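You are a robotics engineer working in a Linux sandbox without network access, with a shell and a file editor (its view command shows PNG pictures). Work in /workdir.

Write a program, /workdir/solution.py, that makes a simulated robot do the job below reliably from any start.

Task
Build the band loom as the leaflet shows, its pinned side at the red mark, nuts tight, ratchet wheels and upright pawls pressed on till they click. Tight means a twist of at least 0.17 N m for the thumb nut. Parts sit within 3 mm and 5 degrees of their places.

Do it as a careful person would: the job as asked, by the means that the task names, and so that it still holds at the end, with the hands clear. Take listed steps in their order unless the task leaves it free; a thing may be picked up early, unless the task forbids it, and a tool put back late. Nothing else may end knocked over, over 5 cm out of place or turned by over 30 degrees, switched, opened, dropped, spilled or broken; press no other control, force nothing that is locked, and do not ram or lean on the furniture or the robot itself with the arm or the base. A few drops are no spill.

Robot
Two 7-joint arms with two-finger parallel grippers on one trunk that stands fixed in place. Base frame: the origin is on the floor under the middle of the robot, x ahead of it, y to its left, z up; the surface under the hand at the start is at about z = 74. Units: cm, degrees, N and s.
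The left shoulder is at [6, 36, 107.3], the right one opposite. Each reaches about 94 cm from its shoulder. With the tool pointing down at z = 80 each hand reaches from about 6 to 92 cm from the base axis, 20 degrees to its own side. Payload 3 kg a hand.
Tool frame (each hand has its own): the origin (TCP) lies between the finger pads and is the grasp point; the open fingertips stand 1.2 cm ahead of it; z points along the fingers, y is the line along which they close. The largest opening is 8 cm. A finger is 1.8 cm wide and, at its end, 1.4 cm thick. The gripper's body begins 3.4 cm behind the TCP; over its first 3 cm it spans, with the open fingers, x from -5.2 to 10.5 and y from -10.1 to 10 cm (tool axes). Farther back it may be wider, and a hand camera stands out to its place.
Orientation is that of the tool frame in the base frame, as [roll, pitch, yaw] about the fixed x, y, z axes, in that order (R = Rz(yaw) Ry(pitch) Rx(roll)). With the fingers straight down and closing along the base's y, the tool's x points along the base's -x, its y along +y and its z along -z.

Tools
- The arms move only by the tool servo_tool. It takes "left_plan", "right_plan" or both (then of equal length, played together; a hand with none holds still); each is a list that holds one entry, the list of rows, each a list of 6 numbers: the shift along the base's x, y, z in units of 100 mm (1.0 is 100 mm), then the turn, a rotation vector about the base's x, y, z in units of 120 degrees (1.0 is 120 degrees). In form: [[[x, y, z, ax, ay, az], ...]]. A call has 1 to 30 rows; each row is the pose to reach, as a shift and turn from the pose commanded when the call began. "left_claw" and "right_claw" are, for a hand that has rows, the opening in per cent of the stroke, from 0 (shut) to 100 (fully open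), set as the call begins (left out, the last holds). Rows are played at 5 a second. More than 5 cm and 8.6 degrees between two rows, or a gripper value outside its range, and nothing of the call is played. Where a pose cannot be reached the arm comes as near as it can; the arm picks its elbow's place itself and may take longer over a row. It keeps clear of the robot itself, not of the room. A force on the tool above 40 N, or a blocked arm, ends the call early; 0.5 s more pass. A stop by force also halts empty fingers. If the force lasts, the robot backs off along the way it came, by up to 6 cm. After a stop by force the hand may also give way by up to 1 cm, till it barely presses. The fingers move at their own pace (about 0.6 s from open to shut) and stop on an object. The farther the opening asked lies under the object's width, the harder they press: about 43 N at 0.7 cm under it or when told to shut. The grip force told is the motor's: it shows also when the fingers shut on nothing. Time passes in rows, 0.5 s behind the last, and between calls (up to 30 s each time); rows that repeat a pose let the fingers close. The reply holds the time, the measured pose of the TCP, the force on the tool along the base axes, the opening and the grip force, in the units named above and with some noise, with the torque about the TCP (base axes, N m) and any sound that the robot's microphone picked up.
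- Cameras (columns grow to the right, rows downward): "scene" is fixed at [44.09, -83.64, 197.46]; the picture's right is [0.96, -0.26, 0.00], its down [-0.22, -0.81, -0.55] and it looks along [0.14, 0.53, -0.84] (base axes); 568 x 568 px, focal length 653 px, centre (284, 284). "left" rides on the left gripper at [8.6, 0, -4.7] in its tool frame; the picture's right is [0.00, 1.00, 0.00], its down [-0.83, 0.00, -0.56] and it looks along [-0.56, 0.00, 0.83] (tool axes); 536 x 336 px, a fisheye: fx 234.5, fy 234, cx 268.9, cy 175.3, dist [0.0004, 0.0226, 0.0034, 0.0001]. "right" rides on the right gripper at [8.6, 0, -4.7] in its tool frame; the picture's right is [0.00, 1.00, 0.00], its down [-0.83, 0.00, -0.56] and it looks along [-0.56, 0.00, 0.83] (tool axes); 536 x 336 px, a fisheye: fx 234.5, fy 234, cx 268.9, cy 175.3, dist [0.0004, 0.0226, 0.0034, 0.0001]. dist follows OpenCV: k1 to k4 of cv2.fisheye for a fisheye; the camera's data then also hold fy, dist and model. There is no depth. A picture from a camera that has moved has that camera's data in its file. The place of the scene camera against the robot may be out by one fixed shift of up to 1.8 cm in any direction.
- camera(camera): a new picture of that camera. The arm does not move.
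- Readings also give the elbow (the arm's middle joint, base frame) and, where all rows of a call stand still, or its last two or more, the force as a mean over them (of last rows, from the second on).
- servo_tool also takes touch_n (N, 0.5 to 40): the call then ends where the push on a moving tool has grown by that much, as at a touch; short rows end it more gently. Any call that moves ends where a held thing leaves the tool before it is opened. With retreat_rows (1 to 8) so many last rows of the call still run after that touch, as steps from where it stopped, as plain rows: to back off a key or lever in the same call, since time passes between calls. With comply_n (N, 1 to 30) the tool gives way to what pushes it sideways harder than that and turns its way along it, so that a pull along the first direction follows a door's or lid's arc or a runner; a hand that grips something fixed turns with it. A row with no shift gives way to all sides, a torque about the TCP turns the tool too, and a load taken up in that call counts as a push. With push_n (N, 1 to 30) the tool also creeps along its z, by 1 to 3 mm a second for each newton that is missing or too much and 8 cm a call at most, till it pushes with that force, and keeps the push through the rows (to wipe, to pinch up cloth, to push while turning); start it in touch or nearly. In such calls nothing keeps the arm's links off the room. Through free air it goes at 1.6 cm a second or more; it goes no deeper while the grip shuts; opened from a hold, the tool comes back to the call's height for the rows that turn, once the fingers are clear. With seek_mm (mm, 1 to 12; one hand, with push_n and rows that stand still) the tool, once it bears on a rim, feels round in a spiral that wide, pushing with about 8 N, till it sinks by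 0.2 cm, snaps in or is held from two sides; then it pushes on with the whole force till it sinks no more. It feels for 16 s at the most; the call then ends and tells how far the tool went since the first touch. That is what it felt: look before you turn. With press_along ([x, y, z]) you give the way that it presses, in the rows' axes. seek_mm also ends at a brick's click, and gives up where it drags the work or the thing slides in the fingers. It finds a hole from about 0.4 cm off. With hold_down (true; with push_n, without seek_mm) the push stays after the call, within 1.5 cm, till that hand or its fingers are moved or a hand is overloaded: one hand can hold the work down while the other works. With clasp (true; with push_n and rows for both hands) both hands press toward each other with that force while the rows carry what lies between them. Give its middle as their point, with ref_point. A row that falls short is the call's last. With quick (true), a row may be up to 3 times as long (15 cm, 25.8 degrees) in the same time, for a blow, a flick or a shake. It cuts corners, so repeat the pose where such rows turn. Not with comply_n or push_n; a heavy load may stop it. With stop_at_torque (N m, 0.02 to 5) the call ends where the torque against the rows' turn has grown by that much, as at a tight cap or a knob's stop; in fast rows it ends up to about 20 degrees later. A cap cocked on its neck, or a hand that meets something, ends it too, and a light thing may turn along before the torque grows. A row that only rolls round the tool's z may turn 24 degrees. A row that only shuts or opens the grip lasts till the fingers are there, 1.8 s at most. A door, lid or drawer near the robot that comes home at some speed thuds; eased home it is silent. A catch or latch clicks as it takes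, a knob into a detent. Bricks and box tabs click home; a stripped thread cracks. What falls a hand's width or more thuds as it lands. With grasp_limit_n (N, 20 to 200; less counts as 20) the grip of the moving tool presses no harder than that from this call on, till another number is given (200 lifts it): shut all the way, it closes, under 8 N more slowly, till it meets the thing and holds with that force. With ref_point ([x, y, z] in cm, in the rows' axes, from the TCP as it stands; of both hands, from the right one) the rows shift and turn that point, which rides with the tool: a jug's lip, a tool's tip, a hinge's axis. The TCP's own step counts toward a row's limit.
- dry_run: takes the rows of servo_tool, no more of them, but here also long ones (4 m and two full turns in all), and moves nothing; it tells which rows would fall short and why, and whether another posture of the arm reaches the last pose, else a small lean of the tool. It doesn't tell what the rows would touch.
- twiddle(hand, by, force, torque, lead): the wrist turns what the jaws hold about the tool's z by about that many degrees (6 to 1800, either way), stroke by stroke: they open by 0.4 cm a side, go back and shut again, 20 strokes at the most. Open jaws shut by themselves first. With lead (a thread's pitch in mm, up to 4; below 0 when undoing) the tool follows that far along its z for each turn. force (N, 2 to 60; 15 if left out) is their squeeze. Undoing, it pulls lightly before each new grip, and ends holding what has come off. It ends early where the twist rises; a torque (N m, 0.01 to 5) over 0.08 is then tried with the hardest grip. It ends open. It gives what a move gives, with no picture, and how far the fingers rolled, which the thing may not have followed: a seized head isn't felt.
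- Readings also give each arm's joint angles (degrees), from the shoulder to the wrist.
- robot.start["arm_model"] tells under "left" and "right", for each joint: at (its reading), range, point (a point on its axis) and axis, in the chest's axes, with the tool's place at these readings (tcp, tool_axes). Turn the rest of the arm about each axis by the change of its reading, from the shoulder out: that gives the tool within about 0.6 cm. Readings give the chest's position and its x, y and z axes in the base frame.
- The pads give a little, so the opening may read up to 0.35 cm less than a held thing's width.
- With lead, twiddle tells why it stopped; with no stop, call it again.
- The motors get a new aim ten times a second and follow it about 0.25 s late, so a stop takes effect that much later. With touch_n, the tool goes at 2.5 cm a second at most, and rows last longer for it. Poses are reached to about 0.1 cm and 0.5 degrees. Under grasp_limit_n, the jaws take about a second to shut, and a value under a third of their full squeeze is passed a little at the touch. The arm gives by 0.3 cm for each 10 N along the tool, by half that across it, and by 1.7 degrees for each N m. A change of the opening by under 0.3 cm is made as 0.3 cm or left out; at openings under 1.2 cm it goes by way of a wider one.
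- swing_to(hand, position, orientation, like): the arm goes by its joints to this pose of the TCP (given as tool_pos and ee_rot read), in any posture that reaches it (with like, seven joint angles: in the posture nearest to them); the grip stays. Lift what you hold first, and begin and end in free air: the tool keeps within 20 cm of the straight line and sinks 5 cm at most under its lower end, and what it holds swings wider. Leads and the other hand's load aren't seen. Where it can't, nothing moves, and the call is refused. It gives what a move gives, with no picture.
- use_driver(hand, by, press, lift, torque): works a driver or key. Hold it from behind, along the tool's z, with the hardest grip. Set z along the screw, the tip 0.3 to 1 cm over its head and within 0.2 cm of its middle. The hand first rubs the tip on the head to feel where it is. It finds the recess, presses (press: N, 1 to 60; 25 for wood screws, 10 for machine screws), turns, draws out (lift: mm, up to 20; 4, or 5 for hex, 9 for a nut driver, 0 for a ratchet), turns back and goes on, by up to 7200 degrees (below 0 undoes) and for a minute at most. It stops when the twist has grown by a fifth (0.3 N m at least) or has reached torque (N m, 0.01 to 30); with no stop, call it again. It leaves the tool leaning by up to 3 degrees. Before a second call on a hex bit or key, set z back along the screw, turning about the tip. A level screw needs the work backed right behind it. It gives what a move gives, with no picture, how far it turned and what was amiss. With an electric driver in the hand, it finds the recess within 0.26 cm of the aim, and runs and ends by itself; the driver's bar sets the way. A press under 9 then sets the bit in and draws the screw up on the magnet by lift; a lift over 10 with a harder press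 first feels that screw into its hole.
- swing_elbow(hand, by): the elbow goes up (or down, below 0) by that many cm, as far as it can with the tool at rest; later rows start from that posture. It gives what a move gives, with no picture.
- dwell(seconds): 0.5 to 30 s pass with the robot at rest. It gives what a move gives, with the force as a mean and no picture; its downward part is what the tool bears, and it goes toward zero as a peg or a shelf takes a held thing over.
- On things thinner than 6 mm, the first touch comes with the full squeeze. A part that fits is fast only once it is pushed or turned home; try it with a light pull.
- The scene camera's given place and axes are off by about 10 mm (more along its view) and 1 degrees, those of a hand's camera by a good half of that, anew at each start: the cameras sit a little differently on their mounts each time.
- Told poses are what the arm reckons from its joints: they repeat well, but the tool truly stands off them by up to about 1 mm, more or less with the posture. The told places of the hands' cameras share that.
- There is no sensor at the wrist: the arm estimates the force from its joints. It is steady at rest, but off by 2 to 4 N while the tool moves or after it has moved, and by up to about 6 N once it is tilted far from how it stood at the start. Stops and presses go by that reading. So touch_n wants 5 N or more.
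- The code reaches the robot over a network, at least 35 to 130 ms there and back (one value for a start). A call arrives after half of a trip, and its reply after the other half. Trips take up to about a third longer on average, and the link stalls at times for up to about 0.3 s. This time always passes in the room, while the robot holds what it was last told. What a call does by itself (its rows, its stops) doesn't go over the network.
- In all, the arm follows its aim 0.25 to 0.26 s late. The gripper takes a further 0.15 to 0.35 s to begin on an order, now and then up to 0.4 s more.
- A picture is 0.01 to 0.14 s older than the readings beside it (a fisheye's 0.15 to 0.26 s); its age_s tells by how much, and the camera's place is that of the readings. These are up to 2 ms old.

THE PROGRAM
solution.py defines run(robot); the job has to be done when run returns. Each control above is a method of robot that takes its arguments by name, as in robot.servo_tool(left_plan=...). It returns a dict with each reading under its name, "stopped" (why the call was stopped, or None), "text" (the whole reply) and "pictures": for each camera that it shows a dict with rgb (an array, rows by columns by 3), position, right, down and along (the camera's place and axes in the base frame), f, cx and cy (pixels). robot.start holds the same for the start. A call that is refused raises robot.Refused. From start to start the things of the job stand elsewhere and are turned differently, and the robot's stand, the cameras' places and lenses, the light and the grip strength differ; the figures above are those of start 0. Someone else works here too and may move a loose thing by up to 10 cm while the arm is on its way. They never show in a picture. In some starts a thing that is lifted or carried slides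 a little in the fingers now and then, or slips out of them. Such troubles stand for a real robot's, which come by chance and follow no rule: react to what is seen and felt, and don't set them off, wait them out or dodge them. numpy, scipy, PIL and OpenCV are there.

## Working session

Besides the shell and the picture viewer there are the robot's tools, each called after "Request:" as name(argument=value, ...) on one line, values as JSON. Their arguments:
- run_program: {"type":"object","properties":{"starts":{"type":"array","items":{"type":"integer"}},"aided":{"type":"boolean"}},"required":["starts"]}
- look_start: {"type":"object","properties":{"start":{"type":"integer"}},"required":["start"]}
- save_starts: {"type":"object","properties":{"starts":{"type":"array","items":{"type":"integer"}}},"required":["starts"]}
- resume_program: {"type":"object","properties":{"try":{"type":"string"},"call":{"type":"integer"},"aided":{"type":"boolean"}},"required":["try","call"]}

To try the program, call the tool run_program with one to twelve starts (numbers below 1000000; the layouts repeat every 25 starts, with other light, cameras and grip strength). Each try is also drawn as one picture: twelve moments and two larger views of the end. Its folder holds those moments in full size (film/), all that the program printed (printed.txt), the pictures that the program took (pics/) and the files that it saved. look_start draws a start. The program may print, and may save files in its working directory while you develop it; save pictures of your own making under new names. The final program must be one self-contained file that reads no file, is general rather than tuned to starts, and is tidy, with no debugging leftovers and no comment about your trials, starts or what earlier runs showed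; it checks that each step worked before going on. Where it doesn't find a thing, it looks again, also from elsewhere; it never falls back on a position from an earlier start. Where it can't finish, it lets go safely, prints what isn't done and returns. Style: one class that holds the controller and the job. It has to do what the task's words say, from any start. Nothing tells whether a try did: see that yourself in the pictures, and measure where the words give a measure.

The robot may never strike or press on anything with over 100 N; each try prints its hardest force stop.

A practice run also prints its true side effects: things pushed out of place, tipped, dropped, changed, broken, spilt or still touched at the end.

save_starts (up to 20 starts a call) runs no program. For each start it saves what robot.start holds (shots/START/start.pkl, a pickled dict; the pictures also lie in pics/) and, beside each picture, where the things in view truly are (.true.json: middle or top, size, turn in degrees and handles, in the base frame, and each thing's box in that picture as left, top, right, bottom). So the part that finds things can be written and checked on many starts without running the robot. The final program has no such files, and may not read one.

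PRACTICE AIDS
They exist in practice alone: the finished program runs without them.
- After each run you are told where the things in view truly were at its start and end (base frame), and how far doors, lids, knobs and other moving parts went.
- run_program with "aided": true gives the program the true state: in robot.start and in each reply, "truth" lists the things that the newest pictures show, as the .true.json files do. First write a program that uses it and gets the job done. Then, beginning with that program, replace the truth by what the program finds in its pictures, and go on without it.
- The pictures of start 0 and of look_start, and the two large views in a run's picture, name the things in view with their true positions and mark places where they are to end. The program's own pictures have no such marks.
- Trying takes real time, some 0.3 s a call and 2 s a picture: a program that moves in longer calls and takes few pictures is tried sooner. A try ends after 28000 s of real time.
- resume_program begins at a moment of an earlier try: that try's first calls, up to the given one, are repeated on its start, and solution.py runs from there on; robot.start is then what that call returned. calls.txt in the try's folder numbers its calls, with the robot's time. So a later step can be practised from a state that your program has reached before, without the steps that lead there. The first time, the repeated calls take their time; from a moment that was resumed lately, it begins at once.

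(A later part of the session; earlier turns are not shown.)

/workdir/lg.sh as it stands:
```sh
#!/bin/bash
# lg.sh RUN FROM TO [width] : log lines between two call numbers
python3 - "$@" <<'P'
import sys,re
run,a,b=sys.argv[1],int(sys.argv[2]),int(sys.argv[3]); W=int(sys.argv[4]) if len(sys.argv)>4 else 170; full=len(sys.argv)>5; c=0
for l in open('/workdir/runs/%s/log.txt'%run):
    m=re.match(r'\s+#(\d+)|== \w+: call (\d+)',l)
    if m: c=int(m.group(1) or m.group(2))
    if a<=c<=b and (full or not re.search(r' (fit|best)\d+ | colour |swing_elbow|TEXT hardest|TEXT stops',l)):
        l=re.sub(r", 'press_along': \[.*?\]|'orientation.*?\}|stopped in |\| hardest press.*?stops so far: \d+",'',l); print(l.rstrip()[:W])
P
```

Request:
run_program(starts=[202,204,208,209,210,211,212,213,214,215,223,224])

```text
start 202: the program ran to its end; ended at 2208 s after 1073 calls; force stops 0; side effects: none; picture: runs/040_start202/film.png
truly, at the start (base frame, cm): loom base middle [72.7, -9.1, 80.5], turned -84.0 degrees; pinned side panel middle [67.7, 12.7, 79.3], turned -4.0 degrees; plain side panel middle [68.2, 19.2, 79.3], turned 176.0 degrees; end board middle [75.7, 38.5, 76.9], turned -107.0 degrees; end board middle [74.3, 34.0, 76.9], turned -107.0 degrees; rigid heddle middle [72.9, 29.2, 82.2], turned -107.0 degrees; warp beam middle [73.0, -35.3, 76.9], turned -97.0 degrees; guide roller middle [72.1, -47.3, 76.9], turned -97.0 degrees; top rail middle [55.0, -7.9, 74.6], turned -88.0 degrees; cloth beam middle [72.2, -41.2, 76.9], turned -97.0 degrees; guide roller middle [71.5, -52.2, 76.9], turned -97.0 degrees; top rail middle [60.3, -9.5, 74.6], turned -87.0 degrees; ratchet wheel middle [88.0, -34.6, 75.1], turned 158.0 degrees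; pawl middle [58.5, 26.3, 74.6], turned -98.0 degrees; ratchet wheel middle [88.8, -50.3, 75.1], turned -13.0 degrees; pawl middle [63.2, 32.1, 74.6], turned 61.0 degrees
truly, at the end (base frame, cm): loom base middle [60.3, -8.0, 80.5], turned -90.0 degrees; pinned side panel middle [55.0, -8.0, 79.5], turned -90.0 degrees; plain side panel middle [65.0, -8.0, 79.5], turned 90.0 degrees; end board middle [60.2, -20.1, 78.5], turned 90.0 degrees; end board middle [60.3, 4.2, 78.5], turned 90.0 degrees; rigid heddle middle [60.3, -7.9, 83.8], turned -90.0 degrees; warp beam middle [59.6, 1.8, 83.7], turned -90.0 degrees; guide roller middle [60.3, -12.7, 83.9], turned -90.0 degrees; top rail middle [55.5, -8.0, 85.1], turned -90.0 degrees; cloth beam middle [59.7, -17.7, 83.7], turned -90.0 degrees; guide roller middle [60.3, -3.2, 83.9], turned 90.0 degrees; top rail middle [65.0, -7.9, 85.1], turned -90.0 degrees; ratchet wheel middle [53.5, 1.8, 83.7], turned 90.0 degrees; pawl middle [54.1, -14.7, 81.9], turned -90.0 degrees; ratchet wheel middle [53.5, -17.7, 83.7], turned 90.0 degrees; pawl middle [54.2, -1.2, 81.9], turned -90.0 degrees
#851 Mishap: the wheel slipped from the fingers.
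#1073 The loom is built.

start 204: the program ran to its end; ended at 2030 s after 1002 calls; force stops 0; side effects: none; picture: runs/040_start204/film.png
truly, at the start (base frame, cm): loom base middle [72.5, -10.0, 80.5], turned -90.0 degrees; pinned side panel middle [69.1, 11.2, 79.3], turned -5.0 degrees; plain side panel middle [69.6, 17.7, 79.3], turned 175.0 degrees; end board middle [67.4, 38.7, 76.9], turned -84.0 degrees; end board middle [67.9, 34.0, 76.9], turned -84.0 degrees; rigid heddle middle [68.5, 29.1, 82.2], turned -84.0 degrees; warp beam middle [68.4, -32.5, 76.9], turned -90.0 degrees; guide roller middle [69.0, -44.5, 76.9], turned -90.0 degrees; top rail middle [56.2, -9.7, 74.6], turned -88.0 degrees; cloth beam middle [68.4, -38.5, 76.9], turned -90.0 degrees; guide roller middle [69.0, -49.5, 76.9], turned -90.0 degrees; top rail middle [61.6, -10.0, 74.6], turned -90.0 degrees; ratchet wheel middle [87.3, -24.4, 75.1], turned -65.0 degrees; pawl middle [56.8, 25.1, 74.6], turned -88.0 degrees; ratchet wheel middle [83.9, -36.6, 75.1], turned 101.0 degrees; pawl middle [58.8, 36.2, 74.6], turned 178.0 degrees
truly, at the end (base frame, cm): loom base middle [60.3, -10.8, 80.5], turned -91.0 degrees; pinned side panel middle [55.1, -10.7, 79.5], turned -91.0 degrees; plain side panel middle [65.1, -10.9, 79.5], turned 89.0 degrees; end board middle [60.1, -22.9, 78.5], turned 89.0 degrees; end board middle [60.6, 1.4, 78.5], turned 89.0 degrees; rigid heddle middle [60.4, -10.7, 83.8], turned -91.0 degrees; warp beam middle [59.9, -1.0, 83.7], turned -91.0 degrees; guide roller middle [60.3, -15.5, 83.9], turned -91.0 degrees; top rail middle [65.1, -10.8, 85.1], turned -91.0 degrees; cloth beam middle [59.5, -20.6,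 83.7], turned -91.0 degrees; guide roller middle [60.5, -6.0, 83.9], turned 89.0 degrees; top rail middle [55.6, -10.6, 85.1], turned -91.0 degrees; ratchet wheel middle [53.4, -20.5, 83.7], turned 89.0 degrees; pawl middle [54.4, -3.9, 81.9], turned -91.0 degrees; ratchet wheel middle [53.8, -0.9, 83.7], turned -91.0 degrees; pawl middle [54.1, -17.4, 81.9], turned -91.0 degrees
#316 Mishap: the rail slipped from the fingers.
#1002 The loom is built.

start 208: the program ran to its end; ended at 2475 s after 1179 calls; force stops 0; side effects: none; picture: runs/040_start208/film.png
truly, at the start (base frame, cm): loom base middle [75.5, -6.0, 80.5], turned -86.0 degrees; pinned side panel middle [71.0, 16.9, 79.3], turned 2.0 degrees; plain side panel middle [70.8, 23.4, 79.3], turned -178.0 degrees; end board middle [78.1, 42.6, 76.9], turned -113.0 degrees; end board middle [76.3, 38.3, 76.9], turned -113.0 degrees; rigid heddle middle [74.3, 33.7, 82.2], turned -113.0 degrees; warp beam middle [69.9, -29.4, 76.9], turned -84.0 degrees; guide roller middle [71.9, -41.3, 76.9], turned -84.0 degrees; top rail middle [54.8, -1.3, 74.6], turned -90.0 degrees; cloth beam middle [70.5, -35.4, 76.9], turned -84.0 degrees; guide roller middle [72.4, -46.2, 76.9], turned -84.0 degrees; top rail middle [64.6, -8.3, 74.6], turned -89.0 degrees; ratchet wheel middle [92.2, -27.7, 75.1], turned 146.0 degrees; pawl middle [61.1, 30.7, 74.6], turned 145.0 degrees; ratchet wheel middle [91.7, -36.5, 75.1], turned -24.0 degrees; pawl middle [62.0, 40.0, 74.6], turned -92.0 degrees
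truly, at the end (base frame, cm): loom base middle [60.0, -4.0, 80.5], turned -90.0 degrees; pinned side panel middle [54.7, -4.0, 79.5], turned -90.0 degrees; plain side panel middle [64.8, -4.1, 79.5], turned 90.0 degrees; end board middle [60.1, 8.2, 78.5], turned 90.0 degrees; end board middle [60.0, -16.2, 78.5], turned 90.0 degrees; rigid heddle middle [60.1, -4.0, 83.8], turned -90.0 degrees; warp beam middle [59.4, 5.7, 83.7], turned -90.0 degrees; guide roller middle [60.1, -8.8, 83.9], turned -90.0 degrees; top rail middle [64.7, -4.0, 85.1], turned -90.0 degrees; cloth beam middle [59.3, -13.8, 83.7], turned -91.0 degrees; guide roller middle [60.1, 0.7, 83.9], turned 90.0 degrees; top rail middle [55.3, -4.0, 85.1], turned -90.0 degrees; ratchet wheel middle [53.2, -13.8, 83.7], turned 89.0 degrees; pawl middle [53.9, 2.7, 81.9], turned -90.0 degrees; ratchet wheel middle [53.3, 5.7, 83.7], turned -90.0 degrees; pawl middle [53.9, -10.8, 81.9], turned -90.0 degrees
#56 Mishap: the rail slipped from the fingers.
#503 Mishap: the nut slipped from the fingers.
#923 Mishap: the wheel slipped from the fingers.
#1026 Mishap: the wheel slipped from the fingers.
#1179 The loom is built.

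start 209: the program ran to its end; ended at 2389 s after 1068 calls; force stops 0; side effects: none; picture: runs/040_start209/film.png
truly, at the start (base frame, cm): loom base middle [77.0, 3.4, 80.5], turned -91.0 degrees; pinned side panel middle [78.4, 25.4, 79.3], turned -2.0 degrees; plain side panel middle [78.7, 31.9, 79.3], turned 178.0 degrees; end board middle [80.5, 54.8, 76.9], turned -102.0 degrees; end board middle [79.5, 50.2, 76.9], turned -102.0 degrees; rigid heddle middle [78.4, 45.3, 82.2], turned -102.0 degrees; warp beam middle [73.4, -17.5, 76.9], turned -90.0 degrees; guide roller middle [74.0, -29.5, 76.9], turned -90.0 degrees; top rail middle [60.8, 8.9, 74.6], turned -85.0 degrees; cloth beam middle [73.4, -23.5, 76.9], turned -90.0 degrees; guide roller middle [74.0, -34.5, 76.9], turned -90.0 degrees; top rail middle [66.1, 4.9, 74.6], turned -89.0 degrees; ratchet wheel middle [88.7, -20.0, 75.1], turned -149.0 degrees; pawl middle [64.1, 43.2, 74.6], turned 73.0 degrees; ratchet wheel middle [87.8, -36.8, 75.1], turned 18.0 degrees; pawl middle [65.2, 49.8, 74.6], turned -171.0 degrees
truly, at the end (base frame, cm): loom base middle [65.3, 4.7, 80.5], turned -89.0 degrees; pinned side panel middle [60.0, 4.7, 79.5], turned -89.0 degrees; plain side panel middle [70.1, 4.8, 79.5], turned 91.0 degrees; end board middle [65.5, -7.4, 78.5], turned -89.0 degrees; rigid heddle middle [65.3, 4.7, 83.8], turned -89.0 degrees; warp beam middle [64.5, 14.5, 83.7], turned -89.0 degrees; guide roller middle [65.5, 0.0, 83.9], turned -89.0 degrees; top rail middle [60.5, 4.6, 85.1], turned -89.0 degrees; cloth beam middle [64.7, -5.1, 83.7], turned -89.0 degrees; guide roller middle [65.3, 9.6, 83.9], turned 91.0 degrees; top rail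 middle [70.0, 4.8, 85.1], turned -89.0 degrees; ratchet wheel middle [58.6, -5.2, 83.7], turned 91.0 degrees; pawl middle [59.0, 11.4, 81.9], turned -89.0 degrees; ratchet wheel middle [58.4, 14.4, 83.7], turned 91.0 degrees; pawl middle [59.3, -2.1, 81.9], turned -89.0 degrees; thumb nut middle [60.3, 19.7, 86.3], turned 43.0 degrees
#247 Mishap: the right hand fell short.
#452 Mishap: the nut slipped from the fingers.
#1068 The loom is built.

start 210: the program ran to its end; ended at 2148 s after 1018 calls; force stops 0; side effects: none; picture: runs/040_start210/film.png
truly, at the start (base frame, cm): loom base middle [79.9, -10.1, 80.5], turned -83.0 degrees; pinned side panel middle [78.4, 12.1, 79.3], turned -1.0 degrees; plain side panel middle [78.5, 18.6, 79.3], turned 179.0 degrees; end board middle [74.7, 38.8, 76.9], turned -88.0 degrees; end board middle [74.9, 34.1, 76.9], turned -88.0 degrees; rigid heddle middle [75.1, 29.1, 82.2], turned -88.0 degrees; warp beam middle [74.0, -34.8, 76.9], turned -98.0 degrees; guide roller middle [72.9, -46.7, 76.9], turned -98.0 degrees; top rail middle [61.6, -5.1, 74.6], turned -87.0 degrees; cloth beam middle [73.1, -40.7, 76.9], turned -98.0 degrees; guide roller middle [72.2, -51.7, 76.9], turned -98.0 degrees; top rail middle [67.6, -11.2, 74.6], turned -88.0 degrees; ratchet wheel middle [87.2, -34.9, 75.1], turned 124.0 degrees; pawl middle [63.1, 27.0, 74.6], turned 56.0 degrees; ratchet wheel middle [89.7, -51.3, 75.1], turned -28.0 degrees; pawl middle [63.9, 37.2, 74.6], turned -15.0 degrees
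truly, at the end (base frame, cm): loom base middle [64.6, -8.9, 80.5], turned -90.0 degrees; pinned side panel middle [59.3, -8.9, 79.5], turned -90.0 degrees; plain side panel middle [69.4, -8.9, 79.5], turned 90.0 degrees; end board middle [64.6, -21.1, 78.5], turned 90.0 degrees; end board middle [64.6, 3.3, 78.5], turned -90.0 degrees; rigid heddle middle [64.7, -8.9, 83.8], turned -90.0 degrees; warp beam middle [63.9, 0.9, 83.7], turned -90.0 degrees; guide roller middle [64.7, -13.6, 83.9], turned -90.0 degrees; top rail middle [59.9, -8.8, 85.1], turned -90.0 degrees; cloth beam middle [63.9, -18.7, 83.7], turned 91.0 degrees; guide roller middle [64.6, -4.1, 83.9], turned 90.0 degrees; top rail middle [69.3, -8.8, 85.1], turned -90.0 degrees; ratchet wheel middle [57.8, 0.8, 83.7], turned -90.0 degrees; pawl middle [58.5, -2.1, 81.9], turned -90.0 degrees; ratchet wheel middle [57.8, -18.8, 83.7], turned -89.0 degrees; pawl middle [58.5, -15.7, 81.9], turned -90.0 degrees
#926 Mishap: the pawl slipped from the fingers.
#1018 The loom is built.

start 211: the program ran to its end; ended at 3032 s after 1374 calls; force stops 0; side effects: none; picture: runs/040_start211/film.png
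truly, at the start (base frame, cm): loom base middle [72.8, -5.9, 80.5], turned 93.0 degrees; pinned side panel middle [72.9, 17.7, 79.3], turned 1.0 degrees; plain side panel middle [72.8, 24.2, 79.3], turned -179.0 degrees; end board middle [81.1, 41.3, 76.9], turned -114.0 degrees; end board middle [79.2, 37.0, 76.9], turned -114.0 degrees; rigid heddle middle [77.1, 32.5, 82.2], turned -114.0 degrees; warp beam middle [69.2, -26.9, 76.9], turned -89.0 degrees; guide roller middle [70.0, -38.9, 76.9], turned -89.0 degrees; top rail middle [55.6, -7.8, 74.6], turned -88.0 degrees; cloth beam middle [69.3, -32.9, 76.9], turned -89.0 degrees; guide roller middle [70.0, -43.9, 76.9], turned -89.0 degrees; top rail middle [60.4, -2.9, 74.6], turned -87.0 degrees; ratchet wheel middle [89.8, -19.7, 75.1], turned -73.0 degrees; pawl middle [62.9, 35.9, 74.6], turned -54.0 degrees; ratchet wheel middle [92.3, -37.5, 75.1], turned -48.0 degrees; pawl middle [63.2, 48.1, 74.6], turned 10.0 degrees
truly, at the end (base frame, cm): loom base middle [72.8, -5.9, 80.5], turned 93.0 degrees; pinned side panel middle [72.9, 17.7, 79.3], turned 1.0 degrees; plain side panel middle [72.8, 24.2, 79.3], turned -179.0 degrees; end board middle [81.1, 41.3, 76.9], turned -114.0 degrees; end board middle [79.2, 37.0, 76.9], turned -114.0 degrees; rigid heddle middle [77.1, 32.5, 82.2], turned -114.0 degrees; warp beam middle [69.2, -26.9, 76.9], turned -89.0 degrees; guide roller middle [70.0, -38.9, 76.9], turned -89.0 degrees; top rail middle [55.6, -7.8, 74.6], turned -88.0 degrees; cloth beam middle [69.3, -32.9, 76.9], turned -89.0 degrees; guide roller middle [70.0, -43.9, 76.9], turned -89.0 degrees; top rail middle [60.4, -2.9, 74.6], turned -87.0 degrees; ratchet wheel middle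 [89.8, -19.7, 75.1], turned -73.0 degrees; pawl middle [62.9, 35.9, 74.6], turned -54.0 degrees; ratchet wheel middle [92.3, -37.5, 75.1], turned -48.0 degrees; pawl middle [63.2, 48.1, 74.6], turned 10.0 degrees
#241 Mishap: no rail could be taken.
#466 Mishap: no rail could be taken.
#694 Mishap: no rail could be taken.
#918 Mishap: no rail could be taken.
#1144 Mishap: no rail could be taken.
#1370 Mishap: no rail could be taken.
#1374 Not done: set in pinned, set in plain, set in board, set in board, set in heddle, set in roller, set in roller

start 212: the program ran to its end; ended at 2020 s after 935 calls; force stops 0; side effects: none; picture: runs/040_start212/film.png
truly, at the start (base frame, cm): loom base middle [71.8, -15.6, 80.5], turned -87.0 degrees; pinned side panel middle [70.0, 6.6, 79.3], turned 6.0 degrees; plain side panel middle [69.4, 13.1, 79.3], turned -174.0 degrees; end board middle [72.6, 30.6, 76.9], turned -76.0 degrees; end board middle [73.8, 26.0, 76.9], turned -76.0 degrees; rigid heddle middle [75.0, 21.2, 82.2], turned -76.0 degrees; warp beam middle [68.4, -37.5, 76.9], turned -90.0 degrees; guide roller middle [69.0, -49.5, 76.9], turned -90.0 degrees; top rail middle [55.7, -14.9, 74.6], turned -93.0 degrees; cloth beam middle [68.4, -43.5, 76.9], turned -90.0 degrees; guide roller middle [69.0, -54.5, 76.9], turned -90.0 degrees; top rail middle [60.9, -17.0, 74.6], turned -91.0 degrees; ratchet wheel middle [90.8, -50.1, 75.1], turned -121.0 degrees; pawl middle [62.5, 23.4, 74.6], turned 72.0 degrees; ratchet wheel middle [80.7, -39.7, 75.1], turned 111.0 degrees; pawl middle [62.8, 32.0, 74.6], turned -90.0 degrees
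truly, at the end (base frame, cm): loom base middle [60.1, -15.7, 80.5], turned -90.0 degrees; pinned side panel middle [54.8, -15.7, 79.5], turned -90.0 degrees; plain side panel middle [64.8, -15.7, 79.5], turned 90.0 degrees; end board middle [60.1, -3.5, 78.5], turned 90.0 degrees; end board middle [60.1, -27.9, 78.5], turned -90.0 degrees; rigid heddle middle [60.1, -15.6, 83.8], turned -90.0 degrees; warp beam middle [59.4, -5.9, 83.7], turned -89.0 degrees; guide roller middle [60.2, -20.4, 83.9], turned -90.0 degrees; top rail middle [64.8, -15.7, 85.1], turned -90.0 degrees; cloth beam middle [59.5, -25.5, 83.7], turned -90.0 degrees; guide roller middle [60.2, -10.9, 83.9], turned 90.0 degrees; top rail middle [55.3, -15.7, 85.1], turned -90.0 degrees; ratchet wheel middle [53.3, -25.5, 83.7], turned -90.0 degrees; pawl middle [54.0, -8.9, 81.9], turned -90.0 degrees; ratchet wheel middle [53.3, -6.0, 83.7], turned -89.0 degrees; pawl middle [54.0, -22.5, 81.9], turned -90.0 degrees
#935 The loom is built.

start 213: the program ran to its end; ended at 1978 s after 964 calls; force stops 0; side effects: none; picture: runs/040_start213/film.png
truly, at the start (base frame, cm): loom base middle [80.3, -9.4, 80.5], turned -95.0 degrees; pinned side panel middle [70.0, 12.0, 79.3], turned 0.0 degrees; plain side panel middle [70.0, 18.5, 79.3], turned 180.0 degrees; end board middle [79.2, 34.2, 76.9], turned -88.0 degrees; end board middle [79.4, 29.5, 76.9], turned -88.0 degrees; rigid heddle middle [79.6, 24.5, 82.2], turned -88.0 degrees; warp beam middle [70.2, -32.1, 76.9], turned -105.0 degrees; guide roller middle [67.8, -43.9, 76.9], turned -105.0 degrees; top rail middle [56.8, -12.1, 74.6], turned -91.0 degrees; cloth beam middle [68.7, -37.9,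 76.9], turned -105.0 degrees; guide roller middle [66.5, -48.7, 76.9], turned -105.0 degrees; top rail middle [66.7, -8.5, 74.6], turned 94.0 degrees; ratchet wheel middle [87.2, -33.9, 75.1], turned 146.0 degrees; pawl middle [61.3, 26.1, 74.6], turned -152.0 degrees; ratchet wheel middle [88.9, -44.9, 75.1], turned 77.0 degrees; pawl middle [69.1, 37.7, 74.6], turned -179.0 degrees
truly, at the end (base frame, cm): loom base middle [60.0, -9.4, 80.5], turned -90.0 degrees; pinned side panel middle [54.8, -9.4, 79.5], turned -90.0 degrees; plain side panel middle [64.8, -9.4, 79.5], turned 90.0 degrees; end board middle [60.1, 2.8, 78.5], turned 90.0 degrees; end board middle [59.9, -21.6, 78.5], turned 90.0 degrees; rigid heddle middle [60.1, -9.4, 83.8], turned -90.0 degrees; warp beam middle [59.5, 0.4, 83.7], turned -90.0 degrees; guide roller middle [60.1, -14.2, 83.9], turned -90.0 degrees; top rail middle [55.2, -9.3, 85.1], turned -90.0 degrees; cloth beam middle [59.3, -19.2, 83.7], turned -91.0 degrees; guide roller middle [60.1, -4.7, 83.9], turned 90.0 degrees; top rail middle [64.8, -9.4, 85.1], turned 90.0 degrees; ratchet wheel middle [53.4, 0.5, 83.7], turned -90.0 degrees; pawl middle [53.9, -16.2, 81.9], turned -90.0 degrees; ratchet wheel middle [53.1, -19.1, 83.7], turned -91.0 degrees; pawl middle [53.9, -2.6, 81.9], turned -90.0 degrees
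#964 The loom is built.

start 214: the program ran to its end; ended at 2313 s after 1123 calls; force stops 0; side effects: none; picture: runs/040_start214/film.png
truly, at the start (base frame, cm): loom base middle [73.0, -6.1, 80.5], turned -94.0 degrees; pinned side panel middle [77.6, 16.8, 79.3], turned -5.0 degrees; plain side panel middle [78.1, 23.3, 79.3], turned 175.0 degrees; end board middle [84.0, 40.5, 76.9], turned -91.0 degrees; end board middle [83.9, 35.8, 76.9], turned -91.0 degrees; rigid heddle middle [83.8, 30.8, 82.2], turned -91.0 degrees; warp beam middle [69.2, -30.0, 76.9], turned -83.0 degrees; guide roller middle [71.3, -41.9, 76.9], turned -83.0 degrees; top rail middle [55.4, -3.8, 74.6], turned -88.0 degrees; cloth beam middle [69.9, -36.0, 76.9], turned -83.0 degrees; guide roller middle [71.9, -46.8, 76.9], turned -83.0 degrees; top rail middle [60.8, -5.2, 74.6], turned -91.0 degrees; ratchet wheel middle [89.1, -26.5, 75.1], turned -164.0 degrees; pawl middle [57.9, 34.0, 74.6], turned 46.0 degrees; ratchet wheel middle [88.3, -36.4, 75.1], turned -173.0 degrees; pawl middle [57.5, 27.5, 74.6], turned -60.0 degrees
truly, at the end (base frame, cm): loom base middle [59.9, -3.1, 80.5], turned -92.0 degrees; pinned side panel middle [54.7, -3.0, 79.5], turned -92.0 degrees; plain side panel middle [64.7, -3.3, 79.5], turned 88.0 degrees; end board middle [59.5, -15.3, 78.5], turned 89.0 degrees; end board middle [60.2, 9.0, 78.5], turned 89.0 degrees; rigid heddle middle [59.9, -3.1, 83.8], turned -91.0 degrees; warp beam middle [59.5, 6.7, 83.7], turned 89.0 degrees; guide roller middle [59.8, -7.9, 83.9], turned -91.0 degrees; top rail middle [64.7, -3.2, 85.1], turned -92.0 degrees; cloth beam middle [59.0, -12.9, 83.7], turned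 -92.0 degrees; guide roller middle [60.1, 1.6, 83.9], turned 88.0 degrees; top rail middle [55.2, -3.0, 85.1], turned -92.0 degrees; ratchet wheel middle [52.9, -12.7, 83.7], turned -92.0 degrees; pawl middle [54.0, 3.9, 81.8], turned 88.0 degrees; ratchet wheel middle [53.4, 6.8, 83.7], turned 88.0 degrees; pawl middle [57.5, 27.5, 74.6], turned -60.0 degrees
#55 Mishap: the rail slipped from the fingers.
#894 Mishap: the wheel slipped from the fingers.
#990 Mishap: the pawl slipped from the fingers.
#1075 Mishap: the pawl has not clicked.
#1086 Mishap: the pawl has not clicked.
#1097 Mishap: the pawl has not clicked.
#1108 Mishap: the pawl has not clicked.
#1119 Mishap: the pawl has not clicked.
#1123 Not done: press on pawl, press on pawl.

start 215: the program ran to its end; ended at 2288 s after 1055 calls; force stops 0; side effects: none; picture: runs/040_start215/film.png
truly, at the start (base frame, cm): loom base middle [74.3, -9.6, 80.5], turned -82.0 degrees; pinned side panel middle [71.9, 12.6, 79.3], turned 5.0 degrees; plain side panel middle [71.3, 19.1, 79.3], turned -175.0 degrees; end board middle [65.7, 38.8, 76.9], turned -74.0 degrees; end board middle [67.0, 34.2, 76.9], turned -74.0 degrees; rigid heddle middle [68.3, 29.4, 82.2], turned -74.0 degrees; warp beam middle [69.1, -37.0, 76.9], turned -94.0 degrees; guide roller middle [69.0, -49.0, 76.9], turned -94.0 degrees; top rail middle [55.1, -9.2, 74.6], turned -90.0 degrees; cloth beam middle [68.8, -43.0, 76.9], turned -94.0 degrees; guide roller middle [68.7, -54.0, 76.9], turned -94.0 degrees; top rail middle [60.6, -9.0, 74.6], turned -87.0 degrees; ratchet wheel middle [82.2, -37.0, 75.1], turned -85.0 degrees; pawl middle [56.8, 27.1, 74.6], turned 151.0 degrees; ratchet wheel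 middle [94.7, -41.1, 75.1], turned -76.0 degrees; pawl middle [56.3, 38.6, 74.6], turned -154.0 degrees
truly, at the end (base frame, cm): loom base middle [59.8, -8.8, 80.5], turned -90.0 degrees; pinned side panel middle [54.5, -8.9, 79.5], turned -90.0 degrees; plain side panel middle [64.6, -8.8, 79.5], turned 90.0 degrees; end board middle [59.7, 3.4, 78.5], turned 90.0 degrees; end board middle [59.8, -21.0, 78.5], turned 90.0 degrees; rigid heddle middle [59.8, -8.8, 83.8], turned -90.0 degrees; warp beam middle [59.0, 1.0, 83.7], turned -90.0 degrees; guide roller middle [59.9, -13.6, 83.9], turned -90.0 degrees; top rail middle [55.0, -8.9, 85.1], turned -90.0 degrees; cloth beam middle [59.2, -18.6, 83.7], turned -90.0 degrees; guide roller middle [59.9, -4.0, 83.9], turned 90.0 degrees; top rail middle [64.5, -8.8, 85.1], turned -90.0 degrees; ratchet wheel middle [52.9, 1.0, 83.7], turned -90.0 degrees; pawl middle [53.6, -2.1, 81.9], turned -90.0 degrees; ratchet wheel middle [53.1, -18.6, 83.7], turned 90.0 degrees; pawl middle [53.7, -15.7, 81.9], turned -90.0 degrees
#195 Mishap: the board slipped from the fingers.
#1055 The loom is built.

start 223: the program ran to its end; ended at 2458 s after 1112 calls; force stops 0; side effects: none; picture: runs/040_start223/film.png
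truly, at the start (base frame, cm): loom base middle [79.8, 6.0, 80.5], turned -89.0 degrees; pinned side panel middle [71.2, 27.8, 79.3], turned -3.0 degrees; plain side panel middle [71.5, 34.4, 79.3], turned 177.0 degrees; end board middle [82.3, 51.8, 76.9], turned -79.0 degrees; end board middle [83.2, 47.2, 76.9], turned -79.0 degrees; rigid heddle middle [84.2, 42.3, 82.2], turned -79.0 degrees; warp beam middle [71.7, -17.3, 76.9], turned -86.0 degrees; guide roller middle [73.3, -29.2, 76.9], turned -86.0 degrees; top rail middle [59.7, 2.3, 74.6], turned -91.0 degrees; cloth beam middle [72.2, -23.2, 76.9], turned -86.0 degrees; guide roller middle [73.7, -34.2, 76.9], turned -86.0 degrees; top rail middle [66.7, 5.9, 74.6], turned -85.0 degrees; ratchet wheel middle [85.3, -19.9, 75.1], turned -153.0 degrees; pawl middle [66.4, 43.2, 74.6], turned -122.0 degrees; ratchet wheel middle [87.7, -32.9, 75.1], turned 16.0 degrees; pawl middle [67.5, 52.5, 74.6], turned 144.0 degrees
truly, at the end (base frame, cm): loom base middle [65.0, 4.2, 80.5], turned -91.0 degrees; pinned side panel middle [59.8, 4.2, 79.5], turned -91.0 degrees; plain side panel middle [69.8, 4.1, 79.5], turned 89.0 degrees; end board middle [64.9, -8.0, 78.5], turned -91.0 degrees; rigid heddle middle [65.1, 4.2, 83.8], turned -91.0 degrees; warp beam middle [64.6, 13.9, 83.7], turned 89.0 degrees; guide roller middle [65.1, -0.7, 83.9], turned -91.0 degrees; top rail middle [69.8, 4.2, 85.1], turned -91.0 degrees; cloth beam middle [64.3, -5.6, 83.7], turned -91.0 degrees; guide roller middle [65.2, 8.9, 83.9], turned 89.0 degrees; top rail middle [60.3, 4.2, 85.1], turned -91.0 degrees; ratchet wheel middle [58.5, 14.0, 83.7], turned 89.0 degrees; pawl middle [58.8, -2.5, 81.9], turned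 -91.0 degrees; ratchet wheel middle [58.2, -5.5, 83.7], turned 89.0 degrees; pawl middle [59.0, 11.0, 81.9], turned -91.0 degrees; thumb nut middle [70.0, 19.1, 86.3], turned 124.0 degrees
#125 Mishap: the board slipped from the fingers.
#259 Mishap: the right hand fell short.
#552 Mishap: the nut slipped from the fingers.
#1112 The loom is built.

start 224: the program ran to its end; ended at 2037 s after 987 calls; force stops 0; side effects: none; picture: runs/040_start224/film.png
truly, at the start (base frame, cm): loom base middle [81.1, -15.5, 80.5], turned -100.0 degrees; pinned side panel middle [74.0, 7.4, 79.3], turned 3.0 degrees; plain side panel middle [73.6, 13.9, 79.3], turned -177.0 degrees; end board middle [78.3, 32.0, 76.9], turned -95.0 degrees; end board middle [77.9, 27.3, 76.9], turned -95.0 degrees; rigid heddle middle [77.5, 22.3, 82.2], turned -95.0 degrees; warp beam middle [73.5, -41.0, 76.9], turned -111.0 degrees; guide roller middle [69.9, -52.4, 76.9], turned -111.0 degrees; top rail middle [54.6, -19.6, 74.6], turned 91.0 degrees; cloth beam middle [71.4, -46.6, 76.9], turned -111.0 degrees; guide roller middle [68.1, -57.1, 76.9], turned -111.0 degrees; top rail middle [60.9, -15.8, 74.6], turned -91.0 degrees; ratchet wheel middle [86.1, -41.6, 75.1], turned 109.0 degrees; pawl middle [57.0, 21.9, 74.6], turned -141.0 degrees; ratchet wheel middle [88.7, -54.2, 75.1], turned -107.0 degrees; pawl middle [69.4, 39.0, 74.6], turned -93.0 degrees
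truly, at the end (base frame, cm): loom base middle [60.4, -14.5, 80.5], turned -90.0 degrees; pinned side panel middle [55.1, -14.5, 79.5], turned -90.0 degrees; plain side panel middle [65.2, -14.5, 79.5], turned 90.0 degrees; end board middle [60.4, -26.7, 78.5], turned 90.0 degrees; rigid heddle middle [60.4, -14.4, 83.8], turned -90.0 degrees; warp beam middle [59.8, -4.7, 83.7], turned -90.0 degrees; guide roller middle [60.5, -19.3, 83.9], turned -90.0 degrees; top rail middle [55.7, -14.4, 85.1], turned 90.0 degrees; cloth beam middle [59.8, -24.3, 83.7], turned -90.0 degrees; guide roller middle [60.5, -9.7, 83.9], turned 90.0 degrees; top rail middle [65.1, -14.4, 85.1], turned -90.0 degrees; ratchet wheel middle [53.7, -4.7, 83.7], turned -90.0 degrees; pawl middle [54.3, -21.3, 81.9], turned -90.0 degrees; ratchet wheel middle [53.7, -24.2, 83.7], turned 90.0 degrees; pawl middle [54.3, -7.7, 81.9], turned -90.0 degrees; thumb nut middle [55.6, -29.5, 86.3], turned -79.0 degrees
#987 The loom is built.
```

```bash
cd /workdir && mkdir -p keep && for s in 211 214 209 223; do ls runs/040_start$s | tr '\n' ' ' | cut -c1-300; echo; done; df -h . | tail -1; ./lg.sh 040_start211 0 120 170 full | head -90
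```

```text
calls.txt ck_end.pkl ck_rec1144.pkl ck_rec241.pkl ck_rec466.pkl ck_rec694.pkl ck_rec918.pkl ck_site.pkl fallen_051.pkl fallen_051_0.jpg fallen_051_1.jpg fallen_051_2.jpg fallen_078.pkl fallen_078_0.jpg fallen_078_1.jpg fallen_078_2.jpg fallen_1006.pkl fallen_1006_0.jpg fallen_1006_1.jpg fallen_1006_

calls.txt ck_00.pkl ck_01.pkl ck_02.pkl ck_03.pkl ck_04.pkl ck_05.pkl ck_06.pkl ck_07.pkl ck_08.pkl ck_09.pkl ck_10.pkl ck_11.pkl ck_12.pkl ck_13.pkl ck_14.pkl ck_15.pkl ck_16.pkl ck_17.pkl ck_18.pkl ck_19.pkl ck_20.pkl ck_21.pkl ck_22.pkl ck_23.pkl ck_24.pkl ck_25.pkl ck_26.pkl ck_27.pkl ck_end.pkl

calls.txt ck_00.pkl ck_01.pkl ck_02.pkl ck_03.pkl ck_04.pkl ck_05.pkl ck_06.pkl ck_07.pkl ck_08.pkl ck_09.pkl ck_10.pkl ck_11.pkl ck_12.pkl ck_13.pkl ck_14.pkl ck_15.pkl ck_16.pkl ck_17.pkl ck_18.pkl ck_19.pkl ck_20.pkl ck_21.pkl ck_22.pkl ck_23.pkl ck_24.pkl ck_25.pkl ck_26.pkl ck_27.pkl ck_28.pkl 

calls.txt ck_00.pkl ck_01.pkl ck_02.pkl ck_03.pkl ck_04.pkl ck_05.pkl ck_06.pkl ck_07.pkl ck_08.pkl ck_09.pkl ck_10.pkl ck_11.pkl ck_12.pkl ck_13.pkl ck_14.pkl ck_15.pkl ck_16.pkl ck_17.pkl ck_18.pkl ck_19.pkl ck_20.pkl ck_21.pkl ck_22.pkl ck_23.pkl ck_24.pkl ck_25.pkl ck_26.pkl ck_27.pkl ck_28.pkl 

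/dev/vda        252G  8.3G   73G  11% /
   #22 fit0 base share 0.74 n824 step [-0.19, 0.1, -0.01, 0.02, -0.0, 0.36]
   #22 fit1 base share 0.77 n980 step [0.67, 0.01, 0.0, -0.03, 0.03, 0.21]
== site: call 22 t=25 cpu=33
   pick rail left at [55.6, -6.9, 75.5] z[-0.0, -0.0, -1.0] w1.5 cost 0.7 -> [72.0, 63.0, 74.0]
   #30 best2 of 1 (rail) share 0.43 n134 step [-0.25, -0.37, 0.01, 0.01, 0.01, -0.04]
   #30 colour rail 0.00 n527
   FIND PART rail [55.57, -6.93, 74.03] rpy [0.0, 0.0, 91.7]
   #41 swing_elbow {'hand': 'right', 'by': 20} stop=- r p[61.22, -8.94, 98.05] F[-1.2, 2.1, -0.1] w8.00
   #42 swing_elbow {'hand': 'right', 'by': 20} stop=- r p[61.21, -8.91, 98.05] F[-0.2, 1.2, 0.0] w8.00
   #51 fallen rail share 0.56 from [54.72, -8.22, 74.84] rpy [-87.0, -0.1, -89.9] to [55.86, -8.36, 73.88] rpy [-0.0, -0.0, 91.8]
   #51 colour rail 0.42 n1811
   pick rail left at [56.0, -11.4, 75.4] z[0.0, 0.0, -1.0] w1.5 cost 1.0 -> [72.0, 63.0, 74.0]
   #58 best3 of 1 (rail) share 0.24 n63 step [-0.53, -0.21, -0.01, 0.02, 0.0, -0.2]
   #58 colour rail 0.00 n512
   FIND PART rail [55.86, -8.36, 73.88] rpy [-0.0, -0.0, 91.8]
   #60 swing_elbow {'hand': 'right', 'by': 20} stop=- r p[47.98, -46.96, 104.98] F[-0.3, 1.2, -1.2] w8.00
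   #78 fallen rail share 0.56 from [55.88, -8.34, 74.58] rpy [74.5, -0.1, -88.5] to [55.84, -8.32, 73.9] rpy [0.0, 0.0, -88.2]
   #78 colour rail 0.43 n1810
   pick rail left at [55.6, -1.8, 75.4] z[0.0, 0.0, -1.0] w1.5 cost 1.2 -> [72.0, 63.0, 74.0]
   #85 best4 of 1 (rail) share 0.43 n139 step [-0.56, 0.51, -0.0, -0.0, 0.01, -0.24]
   #85 colour rail 0.00 n600
   FIND PART rail [55.84, -8.32, 73.9] rpy [0.0, 0.0, -88.2]
   #87 swing_elbow {'hand': 'right', 'by': 20} stop=- r p[48.0, -46.98, 105.02] F[-1.5, 1.7, 0.3] w8.00
   #100 swing_elbow {'hand': 'right', 'by': 20} stop=- r p[57.82, -6.02, 85.02] F[-0.8, 0.7, 0.7] w8.00
   #106 fallen rail share 0.54 from [54.79, -7.49, 74.85] rpy [-89.3, -0.0, -89.0] to [55.82, -7.19, 73.83] rpy [-0.0, -0.0, 91.8]
   #106 colour rail 0.43 n1811
   pick rail left at [55.7, -4.2, 75.6] z[-0.01, 0.34, -0.94] w1.5 cost 2.1 -> [72.0, 63.0, 74.0]
   #113 best5 of 1 (rail) share 0.29 n71 step [-0.55, -0.5, -0.01, 0.0, 0.03, -0.1]
   #113 colour rail 0.00 n399
   FIND PART rail [55.82, -7.19, 73.83] rpy [-0.0, -0.0, 91.8]
   #115 swing_elbow {'hand': 'right', 'by': 20} stop=- r p[47.99, -46.99, 104.99] F[-1.1, 1.5, -0.9] w8.00
```

```bash
cd /workdir && for s in 211 214; do ls runs/040_start$s/pics | wc -l; mkdir -p keep/$s; cp -r runs/040_start$s/pics keep/$s/ ; done; ls runs/040_start211/pics | head -40 | tr '\n' ' '; ls runs/040_start211 | grep -v fallen | tr '\n' ' '; head -c 3000 runs/040_start211/log.txt
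```

```text
800
278
000_left.json 000_left.png 000_right.json 000_right.png 000_scene.json 000_scene.png 004_left.json 004_left.png 007_right.json 007_right.png 010_left.json 010_left.png 013_right.json 013_right.png 018_left.json 018_left.png 020_right.json 020_right.png 024_left.json 024_left.png 026_right.json 026_right.png 033_left.json 033_left.png 036_left.json 036_left.png 041_right.json 041_right.png 045_right.json 045_right.png 049_right.json 049_right.png 055_right.json 055_right.png 059_right.json 059_right.png 063_right.json 063_right.png 068_left.json 068_left.png calls.txt ck_end.pkl ck_rec1144.pkl ck_rec241.pkl ck_rec466.pkl ck_rec694.pkl ck_rec918.pkl ck_site.pkl film film.png log.txt pics printed.txt solution.py    #22 fit0 base share 0.74 n824 step [-0.19, 0.1, -0.01, 0.02, -0.0, 0.36]
   #22 fit1 base share 0.77 n980 step [0.67, 0.01, 0.0, -0.03, 0.03, 0.21]
== site: call 22 t=25 cpu=33
   pick rail left at [55.6, -6.9, 75.5] z[-0.0, -0.0, -1.0] w1.5 cost 0.7 -> [72.0, 63.0, 74.0]
   #30 best2 of 1 (rail) share 0.43 n134 step [-0.25, -0.37, 0.01, 0.01, 0.01, -0.04]
   #30 colour rail 0.00 n527
   FIND PART rail [55.57, -6.93, 74.03] rpy [0.0, 0.0, 91.7]
   #41 swing_elbow {'hand': 'right', 'by': 20} stop=- r p[61.22, -8.94, 98.05] F[-1.2, 2.1, -0.1] w8.00
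   #42 swing_elbow {'hand': 'right', 'by': 20} stop=- r p[61.21, -8.91, 98.05] F[-0.2, 1.2, 0.0] w8.00
   #51 fallen rail share 0.56 from [54.72, -8.22, 74.84] rpy [-87.0, -0.1, -89.9] to [55.86, -8.36, 73.88] rpy [-0.0, -0.0, 91.8]
   #51 colour rail 0.42 n1811
   pick rail left at [56.0, -11.4, 75.4] z[0.0, 0.0, -1.0] w1.5 cost 1.0 -> [72.0, 63.0, 74.0]
   #58 best3 of 1 (rail) share 0.24 n63 step [-0.53, -0.21, -0.01, 0.02, 0.0, -0.2]
   #58 colour rail 0.00 n512
   FIND PART rail [55.86, -8.36, 73.88] rpy [-0.0, -0.0, 91.8]
   #60 swing_elbow {'hand': 'right', 'by': 20} stop=- r p[47.98, -46.96, 104.98] F[-0.3, 1.2, -1.2] w8.00
   #78 fallen rail share 0.56 from [55.88, -8.34, 74.58] rpy [74.5, -0.1, -88.5] to [55.84, -8.32, 73.9] rpy [0.0, 0.0, -88.2]
   #78 colour rail 0.43 n1810
   pick rail left at [55.6, -1.8, 75.4] z[0.0, 0.0, -1.0] w1.5 cost 1.2 -> [72.0, 63.0, 74.0]
   #85 best4 of 1 (rail) share 0.43 n139 step [-0.56, 0.51, -0.0, -0.0, 0.01, -0.24]
   #85 colour rail 0.00 n600
   FIND PART rail [55.84, -8.32, 73.9] rpy [0.0, 0.0, -88.2]
   #87 swing_elbow {'hand': 'right', 'by': 20} stop=- r p[48.0, -46.98, 105.02] F[-1.5, 1.7, 0.3] w8.00
   #100 swing_elbow {'hand': 'right', 'by': 20} stop=- r p[57.82, -6.02, 85.02] F[-0.8, 0.7, 0.7] w8.00
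   #106 fallen rail share 0.54 from [54.79, -7.49, 74.85] rpy [-89.3, -0.0, -89.0] to [55.82, -7.19, 73.83] rpy [-0.0, -0.0, 91.8]
   #106 colour rail 0.43 n1811
   pick rail left at [55.7, -4.2, 75.6] z[-0.01, 0.34, -0.94] w1.5 cost 2.1 -> [72.0, 63.0, 74.0]
   #113 best5 of 1 (rail) share 0.29 n71 step [-0.55, -0.5, -0.01, 0.0, 0.03, -0.1]
   #113 colour rail 0.00 n399
   FIND PART rail [55.82, -7.19, 73.83] rpy [-0.0, -0.0, 91.8]
   #115 swing_elbow {'hand': 'right', 'by': 20} stop=- r p[47.99, -46.99, 104.99] F[-1.1, 1.5, -0.9] w8.00
   #133 fallen rail share 0.55 from [56.0, -7.56, 74.81] rpy [-77.5, 1.1, 91.9] to [55.8, -6.78, 73.87] rpy [-0.0, -0.0, 91.8]
   #133 colour rail 0.43 n1817
   pick rail left at [55.9, -9.8, 75.6] z[0.01, -0.34, -0.94] w1.5 cost 2.4 -> [72.0, 63.0, 74.0]
   #140 best6 of 1 (rail) share 0.66 n353 step [-0.03, 0.1, -0.0, 0.01, -0.0, -0.02]
   #140 colour rail 0.00 n400
   FIND PART rail [55.8, -6.78, 73.87] rpy [-0.0, -0.0, 91.8]
   #159 fallen rail share 0.56 from [55.89, -8.34, 74.58] rpy [83.3, -0.1, -88.0] to [55.85, -8.73, 73.84] rpy [0.0, 0.0, -88.2]
   #159 colour rail 0.44 n1795
   pick rail left at [56.1, -15.2
```

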